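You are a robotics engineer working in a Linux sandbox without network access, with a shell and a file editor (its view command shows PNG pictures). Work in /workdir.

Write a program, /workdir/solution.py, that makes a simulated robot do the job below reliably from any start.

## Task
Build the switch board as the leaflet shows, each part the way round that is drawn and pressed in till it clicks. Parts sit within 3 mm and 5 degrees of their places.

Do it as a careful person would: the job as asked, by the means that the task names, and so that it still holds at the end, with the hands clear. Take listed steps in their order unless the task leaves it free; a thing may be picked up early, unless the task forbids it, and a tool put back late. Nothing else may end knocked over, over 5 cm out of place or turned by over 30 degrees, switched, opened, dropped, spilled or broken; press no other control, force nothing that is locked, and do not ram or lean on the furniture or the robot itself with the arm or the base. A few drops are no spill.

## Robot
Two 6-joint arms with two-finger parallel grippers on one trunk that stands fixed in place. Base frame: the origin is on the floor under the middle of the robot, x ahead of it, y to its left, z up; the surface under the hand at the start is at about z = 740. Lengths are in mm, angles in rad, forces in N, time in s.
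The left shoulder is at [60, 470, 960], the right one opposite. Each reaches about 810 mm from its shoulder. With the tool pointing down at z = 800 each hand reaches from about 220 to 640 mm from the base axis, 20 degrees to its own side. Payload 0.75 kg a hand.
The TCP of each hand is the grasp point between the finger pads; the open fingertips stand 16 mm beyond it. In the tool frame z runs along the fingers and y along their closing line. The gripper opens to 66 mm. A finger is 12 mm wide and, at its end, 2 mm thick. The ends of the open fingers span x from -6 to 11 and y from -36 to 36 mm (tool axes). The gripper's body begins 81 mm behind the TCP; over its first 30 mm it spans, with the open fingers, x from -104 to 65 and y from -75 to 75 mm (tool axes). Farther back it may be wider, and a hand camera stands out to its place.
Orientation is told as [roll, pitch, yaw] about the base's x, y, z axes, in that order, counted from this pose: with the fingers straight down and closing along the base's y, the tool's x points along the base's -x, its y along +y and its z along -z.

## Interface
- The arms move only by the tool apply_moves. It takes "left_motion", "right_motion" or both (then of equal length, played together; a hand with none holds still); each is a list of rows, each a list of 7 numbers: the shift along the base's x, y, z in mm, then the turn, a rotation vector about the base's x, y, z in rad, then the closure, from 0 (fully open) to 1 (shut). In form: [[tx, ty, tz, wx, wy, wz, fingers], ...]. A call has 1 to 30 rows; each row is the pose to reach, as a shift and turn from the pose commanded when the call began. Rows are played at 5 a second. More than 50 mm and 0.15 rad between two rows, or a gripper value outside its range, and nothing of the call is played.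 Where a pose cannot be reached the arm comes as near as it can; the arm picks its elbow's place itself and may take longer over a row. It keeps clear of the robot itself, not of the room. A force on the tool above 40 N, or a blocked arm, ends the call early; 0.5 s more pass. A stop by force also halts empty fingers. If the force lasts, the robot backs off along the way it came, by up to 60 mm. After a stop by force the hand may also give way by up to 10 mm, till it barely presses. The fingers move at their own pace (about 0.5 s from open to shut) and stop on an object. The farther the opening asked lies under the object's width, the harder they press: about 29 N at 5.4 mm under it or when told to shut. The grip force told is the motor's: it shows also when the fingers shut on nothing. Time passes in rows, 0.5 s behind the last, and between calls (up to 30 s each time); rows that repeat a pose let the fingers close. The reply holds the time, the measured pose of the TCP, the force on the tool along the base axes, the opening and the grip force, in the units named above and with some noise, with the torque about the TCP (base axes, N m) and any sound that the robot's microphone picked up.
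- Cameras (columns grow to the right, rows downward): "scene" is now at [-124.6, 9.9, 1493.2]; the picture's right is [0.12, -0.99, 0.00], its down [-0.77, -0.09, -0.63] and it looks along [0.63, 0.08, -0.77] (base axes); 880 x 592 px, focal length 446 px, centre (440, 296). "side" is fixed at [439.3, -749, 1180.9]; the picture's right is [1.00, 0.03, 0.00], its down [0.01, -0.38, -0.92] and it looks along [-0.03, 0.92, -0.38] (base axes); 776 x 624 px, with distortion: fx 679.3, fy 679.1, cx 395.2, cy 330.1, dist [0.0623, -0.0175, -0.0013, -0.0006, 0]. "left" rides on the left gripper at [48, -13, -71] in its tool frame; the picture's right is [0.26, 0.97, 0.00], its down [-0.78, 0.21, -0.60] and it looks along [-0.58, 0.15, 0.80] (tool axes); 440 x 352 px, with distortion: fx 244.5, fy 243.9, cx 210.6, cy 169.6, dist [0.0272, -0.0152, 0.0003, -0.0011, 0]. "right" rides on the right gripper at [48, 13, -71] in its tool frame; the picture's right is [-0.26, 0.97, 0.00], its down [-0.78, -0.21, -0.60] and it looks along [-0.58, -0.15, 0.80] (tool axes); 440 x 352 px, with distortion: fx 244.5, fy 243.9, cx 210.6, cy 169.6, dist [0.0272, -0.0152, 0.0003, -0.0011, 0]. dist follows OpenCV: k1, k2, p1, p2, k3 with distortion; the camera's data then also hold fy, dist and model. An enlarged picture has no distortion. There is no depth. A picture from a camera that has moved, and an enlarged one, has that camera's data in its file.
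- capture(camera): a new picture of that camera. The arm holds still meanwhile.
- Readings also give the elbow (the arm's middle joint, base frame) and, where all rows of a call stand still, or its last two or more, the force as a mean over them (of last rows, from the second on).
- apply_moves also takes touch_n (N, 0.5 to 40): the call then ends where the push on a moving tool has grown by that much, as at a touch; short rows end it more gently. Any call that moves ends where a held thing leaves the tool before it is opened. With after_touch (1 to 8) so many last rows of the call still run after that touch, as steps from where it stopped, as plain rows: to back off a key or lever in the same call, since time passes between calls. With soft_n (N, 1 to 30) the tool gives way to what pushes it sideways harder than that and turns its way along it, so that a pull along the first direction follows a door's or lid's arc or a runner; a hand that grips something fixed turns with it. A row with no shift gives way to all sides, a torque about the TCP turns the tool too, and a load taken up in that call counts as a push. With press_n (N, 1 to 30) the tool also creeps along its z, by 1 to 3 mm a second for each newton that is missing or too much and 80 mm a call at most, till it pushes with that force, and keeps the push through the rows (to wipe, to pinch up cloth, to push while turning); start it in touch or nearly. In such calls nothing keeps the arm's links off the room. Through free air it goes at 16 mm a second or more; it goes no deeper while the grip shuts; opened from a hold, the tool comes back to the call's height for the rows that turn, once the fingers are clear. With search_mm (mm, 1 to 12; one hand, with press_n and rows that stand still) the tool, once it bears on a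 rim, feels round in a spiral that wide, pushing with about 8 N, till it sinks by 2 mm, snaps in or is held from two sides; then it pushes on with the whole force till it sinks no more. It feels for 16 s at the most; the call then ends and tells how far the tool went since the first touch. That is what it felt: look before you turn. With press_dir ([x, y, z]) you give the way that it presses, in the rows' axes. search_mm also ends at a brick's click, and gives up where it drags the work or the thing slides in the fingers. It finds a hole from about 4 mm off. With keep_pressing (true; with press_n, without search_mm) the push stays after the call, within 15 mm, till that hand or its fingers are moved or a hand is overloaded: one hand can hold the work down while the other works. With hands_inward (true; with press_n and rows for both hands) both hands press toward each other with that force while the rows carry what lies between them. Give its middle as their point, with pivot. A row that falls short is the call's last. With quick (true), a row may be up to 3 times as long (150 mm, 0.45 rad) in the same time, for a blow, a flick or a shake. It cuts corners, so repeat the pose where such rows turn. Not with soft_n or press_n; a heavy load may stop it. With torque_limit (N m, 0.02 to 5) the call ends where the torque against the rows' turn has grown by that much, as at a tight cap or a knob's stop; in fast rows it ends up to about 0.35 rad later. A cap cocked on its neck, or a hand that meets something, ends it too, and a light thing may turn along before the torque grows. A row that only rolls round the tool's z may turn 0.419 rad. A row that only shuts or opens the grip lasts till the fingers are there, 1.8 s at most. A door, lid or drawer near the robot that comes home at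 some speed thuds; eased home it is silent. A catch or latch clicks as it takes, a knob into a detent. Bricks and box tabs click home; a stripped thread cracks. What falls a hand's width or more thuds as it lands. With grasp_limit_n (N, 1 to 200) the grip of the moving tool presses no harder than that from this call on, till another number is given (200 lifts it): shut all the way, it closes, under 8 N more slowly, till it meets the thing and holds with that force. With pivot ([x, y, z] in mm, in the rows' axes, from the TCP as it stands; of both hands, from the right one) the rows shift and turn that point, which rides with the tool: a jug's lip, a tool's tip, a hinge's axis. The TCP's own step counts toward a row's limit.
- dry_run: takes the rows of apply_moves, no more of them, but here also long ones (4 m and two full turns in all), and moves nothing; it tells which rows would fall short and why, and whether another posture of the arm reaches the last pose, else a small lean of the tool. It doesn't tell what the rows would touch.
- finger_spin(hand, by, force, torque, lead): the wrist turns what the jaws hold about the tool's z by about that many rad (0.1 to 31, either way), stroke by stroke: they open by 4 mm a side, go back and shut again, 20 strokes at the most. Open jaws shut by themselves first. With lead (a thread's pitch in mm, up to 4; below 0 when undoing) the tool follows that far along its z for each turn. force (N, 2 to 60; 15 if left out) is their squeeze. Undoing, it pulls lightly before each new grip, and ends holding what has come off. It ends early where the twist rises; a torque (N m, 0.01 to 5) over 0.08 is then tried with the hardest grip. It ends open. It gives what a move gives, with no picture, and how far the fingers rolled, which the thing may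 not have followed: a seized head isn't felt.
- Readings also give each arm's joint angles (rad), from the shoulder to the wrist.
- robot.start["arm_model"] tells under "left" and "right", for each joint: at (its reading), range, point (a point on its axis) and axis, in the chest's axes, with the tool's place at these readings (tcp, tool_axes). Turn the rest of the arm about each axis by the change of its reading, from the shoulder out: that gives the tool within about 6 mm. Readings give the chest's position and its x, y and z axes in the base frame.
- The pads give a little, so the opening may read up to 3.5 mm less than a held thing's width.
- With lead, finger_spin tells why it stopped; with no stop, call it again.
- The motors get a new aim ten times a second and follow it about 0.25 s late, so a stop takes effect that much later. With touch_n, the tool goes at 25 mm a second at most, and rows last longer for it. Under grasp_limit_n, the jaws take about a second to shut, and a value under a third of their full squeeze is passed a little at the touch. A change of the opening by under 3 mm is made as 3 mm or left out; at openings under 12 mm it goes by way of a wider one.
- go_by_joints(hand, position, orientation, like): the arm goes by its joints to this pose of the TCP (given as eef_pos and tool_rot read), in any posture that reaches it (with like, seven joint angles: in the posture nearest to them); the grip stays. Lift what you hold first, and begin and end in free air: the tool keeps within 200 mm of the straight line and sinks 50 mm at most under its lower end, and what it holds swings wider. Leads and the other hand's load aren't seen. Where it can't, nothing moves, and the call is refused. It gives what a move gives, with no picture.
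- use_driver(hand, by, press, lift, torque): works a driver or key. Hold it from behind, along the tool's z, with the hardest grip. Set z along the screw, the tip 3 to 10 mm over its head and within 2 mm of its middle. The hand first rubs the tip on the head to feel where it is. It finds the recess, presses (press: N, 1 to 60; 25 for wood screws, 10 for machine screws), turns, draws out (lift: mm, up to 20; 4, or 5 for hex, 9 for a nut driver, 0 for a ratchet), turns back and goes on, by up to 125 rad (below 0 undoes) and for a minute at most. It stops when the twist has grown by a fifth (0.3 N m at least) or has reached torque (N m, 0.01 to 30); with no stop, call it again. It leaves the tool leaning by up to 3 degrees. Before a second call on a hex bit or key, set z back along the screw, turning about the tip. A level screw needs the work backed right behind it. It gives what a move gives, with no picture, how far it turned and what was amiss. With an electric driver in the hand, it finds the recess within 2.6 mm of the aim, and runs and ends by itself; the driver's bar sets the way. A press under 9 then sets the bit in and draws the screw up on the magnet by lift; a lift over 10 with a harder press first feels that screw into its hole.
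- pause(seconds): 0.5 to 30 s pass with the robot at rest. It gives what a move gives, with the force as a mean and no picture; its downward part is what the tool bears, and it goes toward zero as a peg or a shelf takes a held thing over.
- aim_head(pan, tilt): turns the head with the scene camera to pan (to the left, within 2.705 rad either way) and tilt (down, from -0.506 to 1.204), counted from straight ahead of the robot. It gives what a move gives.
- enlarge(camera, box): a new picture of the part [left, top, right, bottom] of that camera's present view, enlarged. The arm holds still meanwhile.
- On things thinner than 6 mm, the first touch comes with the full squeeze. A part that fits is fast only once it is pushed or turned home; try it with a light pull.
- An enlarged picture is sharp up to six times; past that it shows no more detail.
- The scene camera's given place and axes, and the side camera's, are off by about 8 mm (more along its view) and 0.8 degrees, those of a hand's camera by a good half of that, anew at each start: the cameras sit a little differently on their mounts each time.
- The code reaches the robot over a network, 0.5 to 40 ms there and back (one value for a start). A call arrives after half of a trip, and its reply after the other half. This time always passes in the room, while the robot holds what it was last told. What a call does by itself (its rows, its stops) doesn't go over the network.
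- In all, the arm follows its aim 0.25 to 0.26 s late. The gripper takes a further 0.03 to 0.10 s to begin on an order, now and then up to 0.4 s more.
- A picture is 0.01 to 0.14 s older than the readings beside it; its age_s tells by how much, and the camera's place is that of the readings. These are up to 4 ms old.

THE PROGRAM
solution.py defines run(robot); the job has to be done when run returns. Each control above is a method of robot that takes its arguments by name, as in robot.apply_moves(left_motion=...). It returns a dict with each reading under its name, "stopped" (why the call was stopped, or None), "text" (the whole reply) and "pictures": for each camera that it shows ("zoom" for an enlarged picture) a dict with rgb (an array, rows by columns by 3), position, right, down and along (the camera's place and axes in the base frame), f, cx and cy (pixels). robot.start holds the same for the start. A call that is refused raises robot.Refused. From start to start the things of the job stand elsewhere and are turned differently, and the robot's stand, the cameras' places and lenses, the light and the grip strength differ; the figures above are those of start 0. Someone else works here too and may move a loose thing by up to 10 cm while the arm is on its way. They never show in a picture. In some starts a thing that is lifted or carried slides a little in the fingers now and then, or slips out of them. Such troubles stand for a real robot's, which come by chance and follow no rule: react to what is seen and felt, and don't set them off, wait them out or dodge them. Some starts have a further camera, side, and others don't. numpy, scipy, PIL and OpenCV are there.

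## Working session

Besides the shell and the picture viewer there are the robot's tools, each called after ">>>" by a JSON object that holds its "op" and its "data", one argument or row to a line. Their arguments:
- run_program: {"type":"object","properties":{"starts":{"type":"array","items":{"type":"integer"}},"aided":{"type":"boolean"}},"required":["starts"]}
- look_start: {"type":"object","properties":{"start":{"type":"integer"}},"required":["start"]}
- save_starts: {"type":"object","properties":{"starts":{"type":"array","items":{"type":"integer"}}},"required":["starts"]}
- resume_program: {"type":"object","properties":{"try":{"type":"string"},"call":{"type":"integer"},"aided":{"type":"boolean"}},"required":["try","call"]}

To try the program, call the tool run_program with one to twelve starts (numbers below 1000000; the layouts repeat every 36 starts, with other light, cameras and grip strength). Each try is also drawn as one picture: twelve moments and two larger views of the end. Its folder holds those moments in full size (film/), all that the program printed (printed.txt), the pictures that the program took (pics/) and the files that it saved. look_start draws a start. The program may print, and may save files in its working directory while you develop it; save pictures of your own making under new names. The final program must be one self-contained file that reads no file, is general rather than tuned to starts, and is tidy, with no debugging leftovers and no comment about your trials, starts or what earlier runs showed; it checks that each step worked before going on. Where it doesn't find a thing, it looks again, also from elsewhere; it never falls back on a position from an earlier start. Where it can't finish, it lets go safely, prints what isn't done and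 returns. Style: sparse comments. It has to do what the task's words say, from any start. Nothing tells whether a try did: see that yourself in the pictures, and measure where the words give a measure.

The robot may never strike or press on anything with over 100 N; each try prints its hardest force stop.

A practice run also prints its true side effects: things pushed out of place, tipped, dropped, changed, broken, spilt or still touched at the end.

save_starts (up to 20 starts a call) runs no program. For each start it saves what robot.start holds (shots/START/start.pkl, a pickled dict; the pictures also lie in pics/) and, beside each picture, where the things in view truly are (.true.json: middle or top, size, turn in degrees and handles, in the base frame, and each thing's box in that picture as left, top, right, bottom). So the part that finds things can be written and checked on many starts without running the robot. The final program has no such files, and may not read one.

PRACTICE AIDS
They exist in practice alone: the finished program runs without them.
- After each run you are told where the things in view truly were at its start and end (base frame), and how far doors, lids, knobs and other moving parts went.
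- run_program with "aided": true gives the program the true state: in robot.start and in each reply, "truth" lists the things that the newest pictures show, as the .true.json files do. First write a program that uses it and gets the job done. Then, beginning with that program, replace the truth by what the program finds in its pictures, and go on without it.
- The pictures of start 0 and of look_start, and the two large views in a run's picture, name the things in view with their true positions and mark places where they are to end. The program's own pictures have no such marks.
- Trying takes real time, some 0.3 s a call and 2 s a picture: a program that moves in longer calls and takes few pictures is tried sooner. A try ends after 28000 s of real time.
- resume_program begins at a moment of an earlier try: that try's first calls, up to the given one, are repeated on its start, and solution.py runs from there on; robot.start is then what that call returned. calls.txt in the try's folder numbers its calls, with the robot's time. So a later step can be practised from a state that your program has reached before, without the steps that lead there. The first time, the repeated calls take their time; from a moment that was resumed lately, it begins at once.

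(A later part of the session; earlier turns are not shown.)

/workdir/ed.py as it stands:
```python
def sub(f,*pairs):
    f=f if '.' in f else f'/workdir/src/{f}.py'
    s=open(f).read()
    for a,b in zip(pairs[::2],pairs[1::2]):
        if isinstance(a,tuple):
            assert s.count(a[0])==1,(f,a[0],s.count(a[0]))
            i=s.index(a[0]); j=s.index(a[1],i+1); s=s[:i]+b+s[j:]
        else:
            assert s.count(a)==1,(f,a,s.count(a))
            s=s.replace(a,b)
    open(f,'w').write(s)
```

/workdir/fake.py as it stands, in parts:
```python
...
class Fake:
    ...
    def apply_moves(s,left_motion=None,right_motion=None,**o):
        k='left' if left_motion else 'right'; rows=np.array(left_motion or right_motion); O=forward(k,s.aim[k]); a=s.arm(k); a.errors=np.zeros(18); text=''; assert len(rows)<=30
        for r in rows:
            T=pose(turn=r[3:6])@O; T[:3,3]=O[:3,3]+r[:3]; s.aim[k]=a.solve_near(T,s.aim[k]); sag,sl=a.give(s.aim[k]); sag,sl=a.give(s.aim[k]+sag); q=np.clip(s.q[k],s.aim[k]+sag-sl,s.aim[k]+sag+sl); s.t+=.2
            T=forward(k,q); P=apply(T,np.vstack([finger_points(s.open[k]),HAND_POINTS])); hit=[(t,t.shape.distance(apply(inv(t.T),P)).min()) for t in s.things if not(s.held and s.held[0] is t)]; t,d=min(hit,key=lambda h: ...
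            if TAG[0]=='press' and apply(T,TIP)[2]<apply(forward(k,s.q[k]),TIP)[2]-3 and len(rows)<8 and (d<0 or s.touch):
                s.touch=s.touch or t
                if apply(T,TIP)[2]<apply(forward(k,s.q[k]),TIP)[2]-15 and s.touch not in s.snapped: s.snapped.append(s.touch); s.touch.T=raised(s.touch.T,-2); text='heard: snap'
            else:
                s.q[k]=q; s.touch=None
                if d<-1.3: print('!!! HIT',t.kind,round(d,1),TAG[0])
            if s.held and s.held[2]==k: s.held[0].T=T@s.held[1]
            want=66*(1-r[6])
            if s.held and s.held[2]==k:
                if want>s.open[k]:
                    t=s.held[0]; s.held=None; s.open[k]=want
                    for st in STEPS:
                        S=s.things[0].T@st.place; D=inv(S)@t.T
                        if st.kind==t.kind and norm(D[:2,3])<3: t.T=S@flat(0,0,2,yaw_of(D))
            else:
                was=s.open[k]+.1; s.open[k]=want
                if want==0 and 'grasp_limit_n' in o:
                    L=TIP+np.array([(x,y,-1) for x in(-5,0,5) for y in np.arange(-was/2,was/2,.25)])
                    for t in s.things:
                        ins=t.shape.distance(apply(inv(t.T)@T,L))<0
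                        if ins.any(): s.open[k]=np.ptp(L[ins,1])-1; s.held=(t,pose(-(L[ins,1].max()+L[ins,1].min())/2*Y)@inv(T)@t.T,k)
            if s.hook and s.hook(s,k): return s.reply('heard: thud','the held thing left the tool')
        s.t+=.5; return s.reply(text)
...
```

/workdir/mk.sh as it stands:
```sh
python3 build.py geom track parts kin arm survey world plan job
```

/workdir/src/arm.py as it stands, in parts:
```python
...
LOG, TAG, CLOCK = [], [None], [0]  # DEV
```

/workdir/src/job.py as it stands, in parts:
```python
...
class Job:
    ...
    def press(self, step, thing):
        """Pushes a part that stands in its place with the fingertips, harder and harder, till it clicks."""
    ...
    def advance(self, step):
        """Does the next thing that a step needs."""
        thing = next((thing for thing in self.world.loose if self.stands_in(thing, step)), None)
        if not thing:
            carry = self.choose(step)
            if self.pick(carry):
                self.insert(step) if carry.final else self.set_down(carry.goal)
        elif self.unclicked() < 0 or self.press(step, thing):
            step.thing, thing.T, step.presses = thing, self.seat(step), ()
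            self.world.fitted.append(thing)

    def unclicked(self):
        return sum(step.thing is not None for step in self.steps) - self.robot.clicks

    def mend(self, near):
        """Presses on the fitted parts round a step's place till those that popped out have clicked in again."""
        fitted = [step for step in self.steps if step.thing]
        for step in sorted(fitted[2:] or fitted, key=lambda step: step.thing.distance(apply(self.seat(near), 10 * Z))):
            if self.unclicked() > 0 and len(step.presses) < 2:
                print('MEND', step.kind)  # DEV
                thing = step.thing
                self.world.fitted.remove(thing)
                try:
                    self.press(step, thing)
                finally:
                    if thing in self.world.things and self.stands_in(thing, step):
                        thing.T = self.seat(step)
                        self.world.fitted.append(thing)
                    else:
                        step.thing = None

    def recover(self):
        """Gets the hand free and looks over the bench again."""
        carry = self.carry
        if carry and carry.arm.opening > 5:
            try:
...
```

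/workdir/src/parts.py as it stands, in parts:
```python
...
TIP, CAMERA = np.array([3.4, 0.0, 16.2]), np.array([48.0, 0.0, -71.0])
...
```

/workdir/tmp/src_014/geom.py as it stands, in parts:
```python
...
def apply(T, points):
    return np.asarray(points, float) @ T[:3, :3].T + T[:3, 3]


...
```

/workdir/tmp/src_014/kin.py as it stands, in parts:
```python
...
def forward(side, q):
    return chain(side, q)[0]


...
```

```bash
cd /workdir && export OMP_NUM_THREADS=1 OPENBLAS_NUM_THREADS=1; python3 - <<'E'
from ed import sub
sub('job',"elif self.unclicked() < 0 or self.press(step, thing):","elif self.press(step, thing) or (step.presses and self.unclicked() < 0):",
"""                    else:
                        step.thing = None
""","""                    else:
                        step.thing = None
        if self.unclicked() <= 0:
            for step in fitted:
                step.presses = ()
""")
sub('fake.py',("            if TAG[0]=='press' and apply(T,TIP)","                s.touch=s.touch or t"),"            if TAG[0]=='press' and apply(T,TIP)[2]<apply(forward(k,s.q[k]),TIP)[2] and len(rows)<8 and (d<-.8 or s.touch):\n")
E
sh mk.sh; (python3 fake.py 0 s > tmp/f0.txt 2>&1 &) ; timeout 500 python3 fake.py 3 s > tmp/f3.txt 2>&1; sleep 5; grep -h "SETBACK\|HIT\|Error\|CARRY\|not done" tmp/f3.txt | cut -c1-150 | head -50;  grep -h "SETBACK\|HIT\|Error\|not done" tmp/f0.txt | head; grep -A48 "STEP neon" tmp/f0.txt
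```

```text
CARRY neutral link right cost 1.21 w 14 tilt -15 tip [ 0.  0. 10.] spare 44,61 stage [286. -16.] t 45.5
CARRY neutral link left cost 0.14 w 14 tilt 30 tip [ 0.  0. 11.] spare 95,48 FINAL t 82.0
CARRY earth link left cost 1.17 w 14 tilt 0 tip [0. 0. 8.] spare 244,61 stage [286. -16.] t 140.3
CARRY earth link right cost 0.12 w 14 tilt 30 tip [ 0.  0. 11.] spare 71,58 FINAL t 172.7
CARRY frame left cost 0.79 w 11 tilt 15 tip [ 0. 45.  4.] spare 154,23 FINAL t 227.6
CARRY outlet right cost 0.53 w 44 tilt 48 tip [ 0.  0. 25.] spare 263,30 FINAL t 279.1
CARRY outlet left cost 0.22 w 44 tilt 40 tip [ 0.  0. 24.] spare 122,42 FINAL t 337.1
CARRY regulator left cost 0.17 w 44 tilt 30 tip [ 0.  0. 24.] spare 277,59 FINAL t 395.6
CARRY switch left cost 0.31 w 22 tilt 40 tip [ 0.  0. 24.] spare 177,37 FINAL t 442.7
CARRY switch right cost 0.29 w 22 tilt 40 tip [ 0.  0. 24.] spare 37,47 FINAL t 495.3
CARRY switch left cost 0.06 w 22 tilt 15 tip [ 0.  0. 22.] spare 111,60 FINAL t 553.5
CARRY switch left cost 0.20 w 44 tilt 15 tip [ 0.  0. 22.] spare 36,77 FINAL t 604.5
CARRY switch right cost 0.09 w 22 tilt 15 tip [ 0.  0. 22.] spare 317,53 FINAL t 647.3
CARRY switch right cost 0.15 w 44 tilt 15 tip [ 0.  0. 22.] spare 233,87 FINAL t 699.7
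CARRY fuse base right cost 0.32 w 44 tilt 40 tip [ 0.  0. 24.] spare 67,45 FINAL t 744.7
CARRY neon left cost 1.13 w 22 tilt 0 tip [ 0.  0. 21.] spare 105,102 stage [288.  30.] t 795.4
CARRY neon right cost 0.12 w 22 tilt 30 tip [ 0.  0. 24.] spare 74,61 FINAL t 826.8
CARRY aerial outlet right cost 0.15 w 44 tilt 15 tip [ 0.  0. 22.] spare 265,71 FINAL t 884.5
CARRY bell push right cost 0.27 w 44 tilt 30 tip [ 0.  0. 24.] spare 230,45 FINAL t 934.1
CARRY fuse carrier left cost 1.16 w 14 tilt 0 tip [ 0.  0. 10.] spare 181,98 stage [296.  30.] t 984.1
CARRY fuse carrier right cost 0.15 w 14 tilt 30 tip [ 0.  0. 13.] spare 68,45 FINAL t 1020.0
CARRY knob right cost 0.08 w 29 tilt 15 tip [-0.  0.  5.] spare 103,44 FINAL t 1076.0
CARRY cover right cost 0.66 w 44 tilt 40 tip [  0. -16.  -0.] spare 128,61 FINAL t 1126.1
not done: [] 0 1181.5
not done: [] 0 1125.8
STEP neon [ 45.  -78.8]
CARRY neon left cost 0.35 w 22 tilt 48 tip [ 0.  0. 25.] spare 62,34 FINAL t 782.3
locate left 0.34 564 10 [-0.9  0.4  1. ] [-0.3  0.9 -1. ]
 fit neon 0.92 [-0.8 -0.7 -0.5  1.   0.4 -0.1]
 at grip [-0.  -0.   0.3  0.  -0.  -0. ]
 opening 20.75 of 21.8
locate left 0.66 426 10 [ 0.6  0.5 -0.2] [-0.1 -0.2  0.3]
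  held 0.66 [ 0.4 -0.1  0.5  0.2 -0.2 -0.3] open 20.75
  board 0.66 514 [-0.4 -0.   0.1  0.1  0.1 -0.2]
   sink [ 0.2 -0.1  8.3]
   sink [ 0.1 -0.1  4.7]
   sink [ 0.1 -0.   2.7]
   sink [ 0.1 -0.   1. ]
   sink [ 0.  -0.  -0.8]
   sink [ 0.  -0.  -2.5]
   sink [ 0.   0.  -4.3]
   sink [-0.  0. -6.]
   sink [-0.   0.  -7.7]
   sink [-0.   0.1 -9.5]
  held 0.77 [ 0.5 -0.1  0.4  0.1 -0.1 -0.2] open 20.75
  there (0, 0) [-0.2  0.1  7.9 -0.4 -0.5  0.2] low 8.1 True
 press left tilt 40 spare 44
locate left 0.75 446 11 [-0.  -0.  -0.1] [ 0.1 -0.3  0.1]
 fit neon 0.9 [ 0.1  0.   0.5 -0.  -0.   0. ]
  push 4 [ 0.   0.   2.5  0.   0.1 -0. ] [0 0 0]
    heard: snap
  push 8 [ 0.   0.   2.5  0.   0.1 -0. ] [0 0 0]
STEP aerial outlet [-45.  -56.2]
CARRY aerial outlet left cost 0.34 w 44 tilt 15 tip [ 0.  0. 22.] spare 176,38 FINAL t 834.7
locate left 0.82 164 10 [-1.7 -0.2 -0.2] [ 0.  -0.9  0.2]
 fit aerial outlet 0.84 [ 0.1 -0.1  0.2  0.8  0.6 -0.2]
 at grip [-0.3  0.2  0.3  0.  -0.   0. ]
 opening 43.25 of 44.4
locate left 0.67 1061 10 [-0.1  0.1 -0.3] [ 0.1 -0.2  0.1]
  held 0.55 [ 0.2 -0.2  0.   0.  -0.5  0.1] open 43.25
  board 0.62 627 [ 0.1  0.   0.1 -0.1 -0.2 -0. ]
   sink [-0.1 -0.   7.9]
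   sink [-0.  -0.   4.6]
   sink [-0.1  0.1  2.7]
   sink [0.1 0.  0.8]
   sink [ 0.1  0.1 -1. ]
   sink [-0.  -0.1 -2.8]
   sink [-0.  -0.1 -4.6]
   sink [-0.  -0.  -6.4]
   sink [ 0.  -0.1 -8.2]
   sink [ -0.    0.  -10.1]
  held 0.77 [-0.  -0.1  0.3 -0.1 -0.2 -0.1] open 43.25
  there (0, 0) [-0.1  0.2  7.  -0.5 -0.   0.1] low 7.4 True
 press left tilt 15 spare 50
```

```bash
cd /workdir && ls && wc -l src/*.py solution.py
```

```text
an1.py
an10.py
an11.py
an12.py
an13.py
an14.py
an15.py
an16.py
an17.py
an18.py
an19.py
an2.py
an20.py
an21.py
an22.py
an23.py
an24.py
an25.py
an26.py
an27.py
an28.py
an29.py
an3.py
an30.py
an4.py
an5.py
an6.py
an7.py
an8.py
an9.py
brief.py
build.py
bundle.py
ed.py
fake.py
ins.py
lv.py
meas1.py
meas2.py
meas3.py
meas4.py
mk.sh
mkworld.py
pics
pl1.py
runs
shots
solution.py
src
start0
sv1.py
sv2.py
sv3.py
sv4.py
tmp
util.py
   286 src/arm.py
   184 src/arm_old.py
    70 src/geom.py
   381 src/job.py
    56 src/kin.py
   183 src/parts.py
   175 src/plan.py
   194 src/survey.py
   266 src/track.py
    36 src/w0.py
   192 src/world.py
    39 src/x1.py
    40 src/x2.py
    54 src/x3.py
    62 src/x4.py
    30 src/x5.py
    18 src/x6.py
    30 src/x7.py
    61 src/x8.py
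    16 src/x9.py
  1795 solution.py
  4168 total
```

```bash
cd /workdir && cat src/job.py
```

```text
from plan import *


# ---------------------------------------------------------------- the job
# Doubts about a pose: spread along and about its axes, and how many mm to search.

ON_BENCH = ((4, 4, 0.8, 0.01, 0.01, 0.12), 8)
ON_BATTENS = ((3, 3, 3, 0.02, 0.02, 0.03), 9)
IN_PLACE = ((0.5, 0.5, 1.5, 0.012, 0.012, 0.006), 3)
ANYHOW = ((2.5, 2.5, 4, 0.08, 0.08, 0.06), 11)
HELD_FAST = ((0.4, 0.25, 0.3, 0.003, 0.0025, 0.003), 2.5)
SLID = ((0.8, 0.25, 0.8, 0.015, 0.025, 0.015), 6)
SLID_FAR = ((4, 0.3, 4, 0.015, 0.12, 0.015), 12)
SEARCH_PATTERN = [(0, 0), (0, 0), (1.3, 0), (-1.3, 0), (0, 1.3), (0, -1.3)]
MOST_TRIES = 16


class Job:
    def __init__(self, robot):
        self.robot, self.world = Listener(robot), World()
        self.arms = [Arm(self.robot, side) for side in SIDES]
        self.steps = [copy.copy(step) for step in STEPS]
        self.carry, self.upset = None, True

    def seat(self, step):
        return self.world.things[0].T @ step.place

    def others(self, thing=None):
        return solids_of(self.world.things, [thing])

    # ------------------------------------------------------------ getting about

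    def travel(self, arm, goal, opening=None):
        points = [finger_points(arm.opening), finger_points(opening or 0), HAND_POINTS]
        thing = self.carry and self.carry.thing
        if thing:
            points.append(apply(self.carry.held, lattice(thing.shape.low - 3 * Z, thing.shape.high)))
        arm.parked = False
        arm.follow(route(arm, Terrain(self.world, thing), goal, np.vstack(points)), opening)

    def park(self, but=None):
        for arm in self.arms:
            if arm is not but and not arm.parked:
                aside = hand((280, -600 * SIDES[arm.side], 1030), 0, 0)
                self.travel(arm, aside) if self.world.things else arm.follow([arm.solve(aside)[0]])
                arm.parked = True

    def approach(self, arm, goal, opening, but=None):
        self.park(arm)
        self.travel(arm, goal, opening)
        return arm.locate(self.others(but), solids_of([but] if but else []))

    def calibrate(self, arm):
        inward, y = SIDES[arm.side], self.world.things[0].T[1, 3] / 2
        spots = (((380, y - 180 * inward, 900), 0, 0), ((420, y - 30 * inward, 880), inward, 0.4),
                 ((480, y - 150 * inward, 880), -2.4 * inward, -0.5))
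        for spot in spots:
            self.park(arm)
            self.travel(arm, hand(*spot), 66)
            if arm.mount_score < 0.45:
                arm.calibrate_camera()
            if arm.mount_score > 0.3:
                arm.locate(self.others())

    # ------------------------------------------------------------ looking

    def survey(self):
        TAG[0] = 'survey'  # DEV
        self.park()
        self.robot.call('aim_head', pan=0, tilt=0.9)
        view, tiles = View(self.robot.call('capture', camera='scene')['pictures']['scene']), []
        for spot in itertools.product((380, 630), (-540, -180, 180, 540), [BENCH_Z + 10]):
            half = 235 * view.f / apply(inv(view.T), spot)[2] * view.size / view.size[0]
            middle = np.clip(view.project(spot), half, view.size - half)
            box = np.r_[middle - half, middle + half].tolist()
            tiles.append(View(self.robot.call('enlarge', camera='scene', box=box)['pictures']['zoom']))
            LOG.append(dict(pic=1, tag='tile'))  # DEV
        self.world.survey(tiles)
        note('world', self, correction=self.world.correction)  # DEV
        print('survey: missing', self.world.missing(), 'box', self.world.things[0].T[:2, 3].round())  # DEV

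    def refit(self, view, thing, doubts):
        """Corrects the pose of a thing from a hand's picture."""
        top = thing.T @ pose(0.8 * thing.shape.high[2] * Z)
        T, score = refined(view, thing.shape, thing.T, top, doubts, self.others(thing))
        print(' fit', thing.kind, round(score, 2), deg(twist(inv(thing.T) @ T)))  # DEV
        note('refit', self, kind=thing.kind, prior=thing.T, T=T, score=score)  # DEV
        if score < (0.5 if thing.large and thing.upright else 0.25):
            self.world.forget(thing)
            raise Setback(f'the {thing.kind} is not where it was')
        thing.T = T

    def check_way_round(self, view, thing):
        """Tells whether a part that has look-alike turns lies as was thought, and corrects its pose."""
        others, part = self.others(thing), [(thing.shape, np.eye(4))]
        fits = [Fit([view], part, thing.T @ turn, IN_PLACE[0], others) for turn in look_alikes(thing.kind)]
        scores = [fit.score + telltale_score(view, thing.kind, fit.T, others) for fit in fits]
        print(' way round', np.round(scores, 2).tolist())  # DEV
        if max(scores) > scores[0] + 0.05:
            thing.T = fits[np.argmax(scores)].T
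            return False
        return True

    def fit_held(self):
        """Corrects the pose of the carried part in the hand."""
        carry, arm, shape = self.carry, self.carry.arm, self.carry.thing.shape
        if arm.opening < carry.grip.width - 6:
            raise Setback(f'the {carry.thing.kind} has left the fingers')
        view = arm.look([(shape, arm.tool @ carry.held)], 9)
        tips, known = arm.tool @ pose(TIP), arm.tool @ carry.gripped
        others = self.others(carry.thing) + fingers(arm.tool, arm.opening)
        T, score = refined(view, shape, known, tips, (HELD_FAST, SLID), others)
        if score < 0.55:
            turned = [tips @ pose(turn=pitch * Y) for pitch in (-0.5, -0.33, -0.16, 0, 0.16, 0.33, 0.5)]
            fits = [refined(view, shape, pivot @ inv(tips) @ known, pivot, [SLID_FAR], others) for pivot in turned]
            T, score = max(fits + [(T, score)], key=lambda fit: fit[1] + 0.15 * (fit[0] is T))
        print('  held', round(score, 2), deg(twist(inv(tips) @ T @ inv(known) @ tips)), 'open', arm.opening)  # DEV
        note('held', self, kind=carry.thing.kind, prior=known, T=T, score=score)  # DEV
        if score < 0.2:
            raise Setback(f'the {carry.thing.kind} does not show in the hand')
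        carry.held = inv(arm.tool) @ T
        if norm(gap(T, known) * np.repeat([1, 30], 3)) > 2:
            carry.gripped = carry.held

    def fit_board(self, seat):
        """The seat as the carrying hand's camera shows it."""
        carry = self.carry
        view = carry.arm.look()
        held = [(carry.thing.shape, carry.arm.tool @ carry.held)]
        board = placed(inv(seat), solids_of(self.world.fitted))
        fit = search(view, board, seat, np.repeat([1.0, 0.005], 3), 8, held, 2)
        print('  board', round(fit.score, 2), fit.count, deg(twist(inv(seat) @ fit.T)))  # DEV
        note('board', self, prior=seat, T=fit.T, score=fit.score, held=held[0][1], kind=carry.thing.kind)  # DEV
        return fit.T

    # ------------------------------------------------------------ handling

    def pick(self, carry):
        """Takes a part up, or returns False if a close look calls for a new plan."""
        TAG[0] = 'pick'  # DEV
        arm, thing, grip = carry.arm, carry.thing, carry.grip
        before, turn = thing.middle, inv(thing.T) @ carry.start
        view = self.approach(arm, raised(carry.start @ grip.tool, HOVER), grip.opening)
        self.refit(view, thing, [ON_BATTENS if thing.large else ON_BENCH if thing.upright else ANYHOW])
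        if thing.kind in TELLTALES and not thing.large and not self.check_way_round(arm.look(solids_of([thing])), thing):
            return False
        if norm(thing.middle - before) > 5:
            return False
        carry.start = thing.T @ turn
        tips = apply(carry.start @ grip.tool, TIP)
        arm.move(raised(arm.within_reach(carry.start @ grip.tool, tips), 10), 7)
        arm.sink(TIP, tips, tips[2] - 1)
        print(' at grip', deg(gap(carry.start @ grip.tool, arm.tool, TIP)))  # DEV
        if norm(apply(arm.tool, TIP) - tips) > 4:
            raise Setback(f'the fingers did not get round the {thing.kind}')
        arm.grip(0, grasp_limit_n=grip.squeeze)
        print(' opening', arm.opening, 'of', round(grip.width, 1))  # DEV
        if abs(arm.opening + 1 - grip.width) > 3.5:
            arm.grip(max(grip.opening, arm.opening + 6))
            raise Setback(f'the fingers missed the {thing.kind}')
        offset = twist(pose(-TIP) @ inv(arm.tool) @ carry.start @ grip.tool @ pose(TIP)) * (1, 0, 1, 1, 1, 0)
        carry.held = carry.gripped = pose(TIP + offset[:3], offset[3:]) @ pose(-TIP) @ inv(grip.tool)
        self.carry = carry
        arm.lift(25)
        return True

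    def bring(self, place):
        """Takes the carried part to a pose in free air and measures it there."""
        carry, arm = self.carry, self.carry.arm
        self.travel(arm, self.holding_at(place))
        arm.locate(self.others(carry.thing), [(carry.thing.shape, arm.tool @ carry.held)])
        self.fit_held()

    def holding_at(self, place):
        return self.carry.arm.within_reach(place @ inv(self.carry.held), place[:3, 3])

    def lowest_hold(self, place):
        """The height over a place down to which the hand has room."""
        carry, tool = self.carry, self.holding_at(place)
        tips = np.vstack([finger_points(opening) for opening in (carry.grip.width, carry.grip.opening)])
        return max(1 - carry.terrain.clearance(apply(tool, tips), 0), 4 - carry.terrain.clearance(apply(tool, HAND_POINTS), 4))

    def let_go(self):
        carry, arm, self.carry = self.carry, self.carry.arm, None
        carry.thing.T = arm.tool @ carry.held
        arm.grip(carry.grip.opening)
        arm.lift(HOVER)

    def set_down(self, place):
        TAG[0] = 'set'  # DEV
        carry, arm = self.carry, self.carry.arm
        self.bring(raised(place, HOVER))
        if self.lowest_hold(place) > 3:
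            carry.held = inv(carry.grip.tool)
        arm.move(self.holding_at(raised(place, 8)), 7, free=False)
        arm.sink(carry.held[:3, 3], place[:3, 3] - 1.5 * Z, place[2, 3])
        print(' set down', deg(gap(place, arm.tool @ carry.held)))  # DEV
        self.let_go()
        carry.thing.T = flat(*(carry.thing.T - place)[:2, 3], 0) @ place

    def insert(self, step):
        TAG[0] = 'insert'  # DEV
        carry, arm = self.carry, self.carry.arm
        seat, step.presses = carry.goal, ()
        self.bring(raised(seat, step.entry + 26))
        for along, across in SEARCH_PATTERN:
            low = max(self.lowest_hold(carry.goal), 1.5, step.entry - 10)
            if low > max(step.entry - 2.5, step.release + 1.5):
                raise Setback(f'the {step.kind} has shifted too far in the fingers')
            arm.move(self.holding_at(raised(seat, step.entry + 12)), 5)
            seat = self.fit_board(carry.goal)
            sideways = unit(arm.tool[:3, 1] * (1, 1, 0))
            goal = seat[:3, 3] + along * np.cross(sideways, Z) + across * sideways + low * Z
            arrived = arm.sink(carry.held[:3, 3], goal, seat[2, 3] + step.entry)
            for force in (2.5, 4.5, 0):
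                if not arrived:
                    before = arm.tool
                    arm.push(before, force)
                    print('  push', force, deg(twist(inv(seat) @ arm.tool @ carry.held)))  # DEV
                    arrived = gap(before, arm.tool)[2] > 1.2 and arm.sink(carry.held[:3, 3], goal, np.inf)
            self.fit_held()
            there = inv(seat) @ arm.tool @ carry.held
            highest = there[2, 3] + np.abs(there[2, :2]) @ np.minimum(carry.thing.shape.high[:2], 22)
            print('  there', (along, across), deg(twist(there)), 'low', round(low, 1), arrived)  # DEV
            if highest < max(step.entry - 1.5, low + 1.5) and norm(there[:2, 3]) < 3:
                self.let_go()
                carry.thing.T = raised(carry.goal, 2)
                return
            arm.lift(step.entry + 22 - there[2, 3], 5)
        step.failed_grips += (carry.grip.tool,)
        raise Setback(f'the {step.kind} does not go in')

    def press(self, step, thing):
        """Pushes a part that stands in its place with the fingertips, harder and harder, till it clicks."""
        TAG[0] = 'press'  # DEV
        seat, clicks = self.seat(step), self.robot.clicks
        arm, tool, opening = plan_press(self.arms, Terrain(self.world, thing), step, seat)
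        print(' press', arm.side, 'tilt', round(np.degrees(np.arccos(-tool[2, 2]))), 'spare', round(float(arm.solve(seat @ tool)[1])))  # DEV
        view = self.approach(arm, raised(seat @ tool, step.entry + 14), opening)
        self.refit(view, thing, (IN_PLACE, ANYHOW))
        if not self.stands_in(thing, step):
            return False
        step.presses += (tool,)
        there = inv(seat) @ thing.T
        jammed = there[2, 3] > 4.5 and not thing.large
        high_side = np.clip(-there[:2, 2] / 0.08, -1, 1) * 0.55 * thing.shape.high[:2] * (jammed and not opening)
        goal = seat @ flat(*high_side, 0) @ tool
        tips = apply(goal, TIP)
        arm.move(raised(goal, max(there[2, 3], 2) + 8), 6, free=False)
        arm.sink(TIP, tips - Z, tips[2] + 1)
        for force in (4, 8, 12, 15, 18, 20, 22, 24, 26, 28):
            height = gap(arm.tool, goal, TIP)[2]
            if self.robot.clicks > clicks or norm(arm.force) > 35.5 or norm(gap(goal, arm.tool, TIP)[:2]) > 6:
                break
            if force > 12 and (height > 4.5 or high_side.any()):
                break
            arm.push(goal, force)
            print('  push', force, deg(gap(arm.tool, goal, TIP)), arm.force)  # DEV
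        arm.push(goal, 0)
        if height > 4.5:
            thing.T = raised(thing.T, height - there[2, 3])
        else:
            thing.T = seat @ flat(0, 0, 2, yaw_of(there))
        arm.lift(25)
        return self.robot.clicks > clicks

    # ------------------------------------------------------------ the steps

    def stands_in(self, thing, step):
        """Whether a part is far enough in the place of a step to be pressed home."""
        there = inv(self.seat(step)) @ thing.T
        top, turned = apply(there, 0.6 * thing.shape.high[2] * Z), wrap(yaw_of(there), 2 * np.pi / len(symmetries(step.kind)))
        return (thing.kind == step.kind and norm(top[:2]) < 3.5 and tilt_of(there) < 0.25 and abs(turned) < 0.2
                and there[2, 3] < (step.entry - 1.5 if len(step.presses) < 3 else 4.5))

    def choose(self, step):
        def carry_of(thing, regrip):
            return Transfer(self.arms, Terrain(self.world, thing), thing, self.seat(step), step, regrip)

        things = [thing for thing in self.world.loose if thing.kind == step.kind]
        if not things:
            raise Setback(f'no {step.kind} is in sight')
        for thing in sorted(things, key=lambda thing: (thing.upright, carry_of(thing, False).cost)):
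            carry = carry_of(thing, True)
            if np.isfinite(carry.cost):
                print('CARRY', step.kind, describe(carry), 't', CLOCK[0])  # DEV
                return carry
        raise Setback(f'no grip takes the {step.kind} to its place')

    def advance(self, step):
        """Does the next thing that a step needs."""
        thing = next((thing for thing in self.world.loose if self.stands_in(thing, step)), None)
        if not thing:
            carry = self.choose(step)
            if self.pick(carry):
                self.insert(step) if carry.final else self.set_down(carry.goal)
        elif self.press(step, thing) or (step.presses and self.unclicked() < 0):
            step.thing, thing.T, step.presses = thing, self.seat(step), ()
            self.world.fitted.append(thing)

    def unclicked(self):
        return sum(step.thing is not None for step in self.steps) - self.robot.clicks

    def mend(self, near):
        """Presses on the fitted parts round a step's place till those that popped out have clicked in again."""
        fitted = [step for step in self.steps if step.thing]
        for step in sorted(fitted[2:] or fitted, key=lambda step: step.thing.distance(apply(self.seat(near), 10 * Z))):
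            if self.unclicked() > 0 and len(step.presses) < 2:
                print('MEND', step.kind)  # DEV
                thing = step.thing
                self.world.fitted.remove(thing)
                try:
                    self.press(step, thing)
                finally:
                    if thing in self.world.things and self.stands_in(thing, step):
                        thing.T = self.seat(step)
                        self.world.fitted.append(thing)
                    else:
                        step.thing = None
        if self.unclicked() <= 0:
            for step in fitted:
                step.presses = ()

    def recover(self):
        """Gets the hand free and looks over the bench again."""
        carry = self.carry
        if carry and carry.arm.opening > 5:
            try:
                carry.arm.lift(20)
                self.set_down(carry.refuge())
            except Setback as setback:
                print(setback)
        if self.carry:
            self.let_go()
        self.survey()
        for arm in self.arms:
            if not arm.errors.any():
                self.calibrate(arm)
        self.upset = False

    def next_step(self):
        waiting = [step for step in self.steps if not step.thing]
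        waiting = [step for step in waiting if step.tries < MOST_TRIES or step.kind == 'frame']  # DEV
        due = [step for step in waiting if step.stage == waiting[0].stage and step.tries < MOST_TRIES]
        return min(due, key=lambda step: step.tries // 8, default=None)

    def build(self):
        while step := self.next_step():
            if not step.tries: print('STEP', step.kind, step.place[:2, 3])  # DEV
            if CLOCK[0] > DEV_TIME: return  # DEV
            step.tries += 1
            try:
                if self.upset:
                    self.recover()
                self.mend(step)
                self.advance(step)
                self.mend(step)
            except Setback as setback:
                print('SETBACK', setback)
                if 'no grip' in str(setback): step.tries = 99; continue  # DEV
                if 'in sight' in str(setback): step.tries += 6  # DEV
                self.upset = True


DEV_TIME = 1750  # DEV
def deg(g): return np.r_[g[:3], np.degrees(g[3:])].round(1)  # DEV
def note(what, job, **k): LOG.append(dict(note=what, things=[(t.kind, t.T, t in job.world.fitted) for t in job.world.things if not (job.carry and job.carry.thing is t)], **k))  # DEV
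def describe(t): return f"{t.arm.side} cost {t.cost:.2f} w {t.grip.width:.0f} tilt {np.degrees(np.arccos(-t.grip.tool[2,2]))*np.sign(-t.grip.tool[2,0]+1e-9):.0f} tip {apply(t.grip.tool,TIP).round()} spare {t.arm.solve(t.start@t.grip.tool)[1]:.0f},{t.arm.solve(t.goal@t.grip.tool)[1]:.0f} {'FINAL' if t.final else 'stage '+str(t.goal[:2,3].round())}"  # DEV


def run(robot):
    np.set_printoptions(precision=1, suppress=True, linewidth=200)  # DEV
    job = Job(robot)
    try:
        job.build()
        job.park()
    except Exception:  # DEV
        import traceback; print(traceback.format_exc())  # DEV
    import pickle; pickle.dump(LOG, open('log.pkl', 'wb'))  # DEV
    print(' ' * 3200)  # DEV
    print('not done:', [step.kind for step in job.steps if not step.thing], job.unclicked(), CLOCK[0])
```

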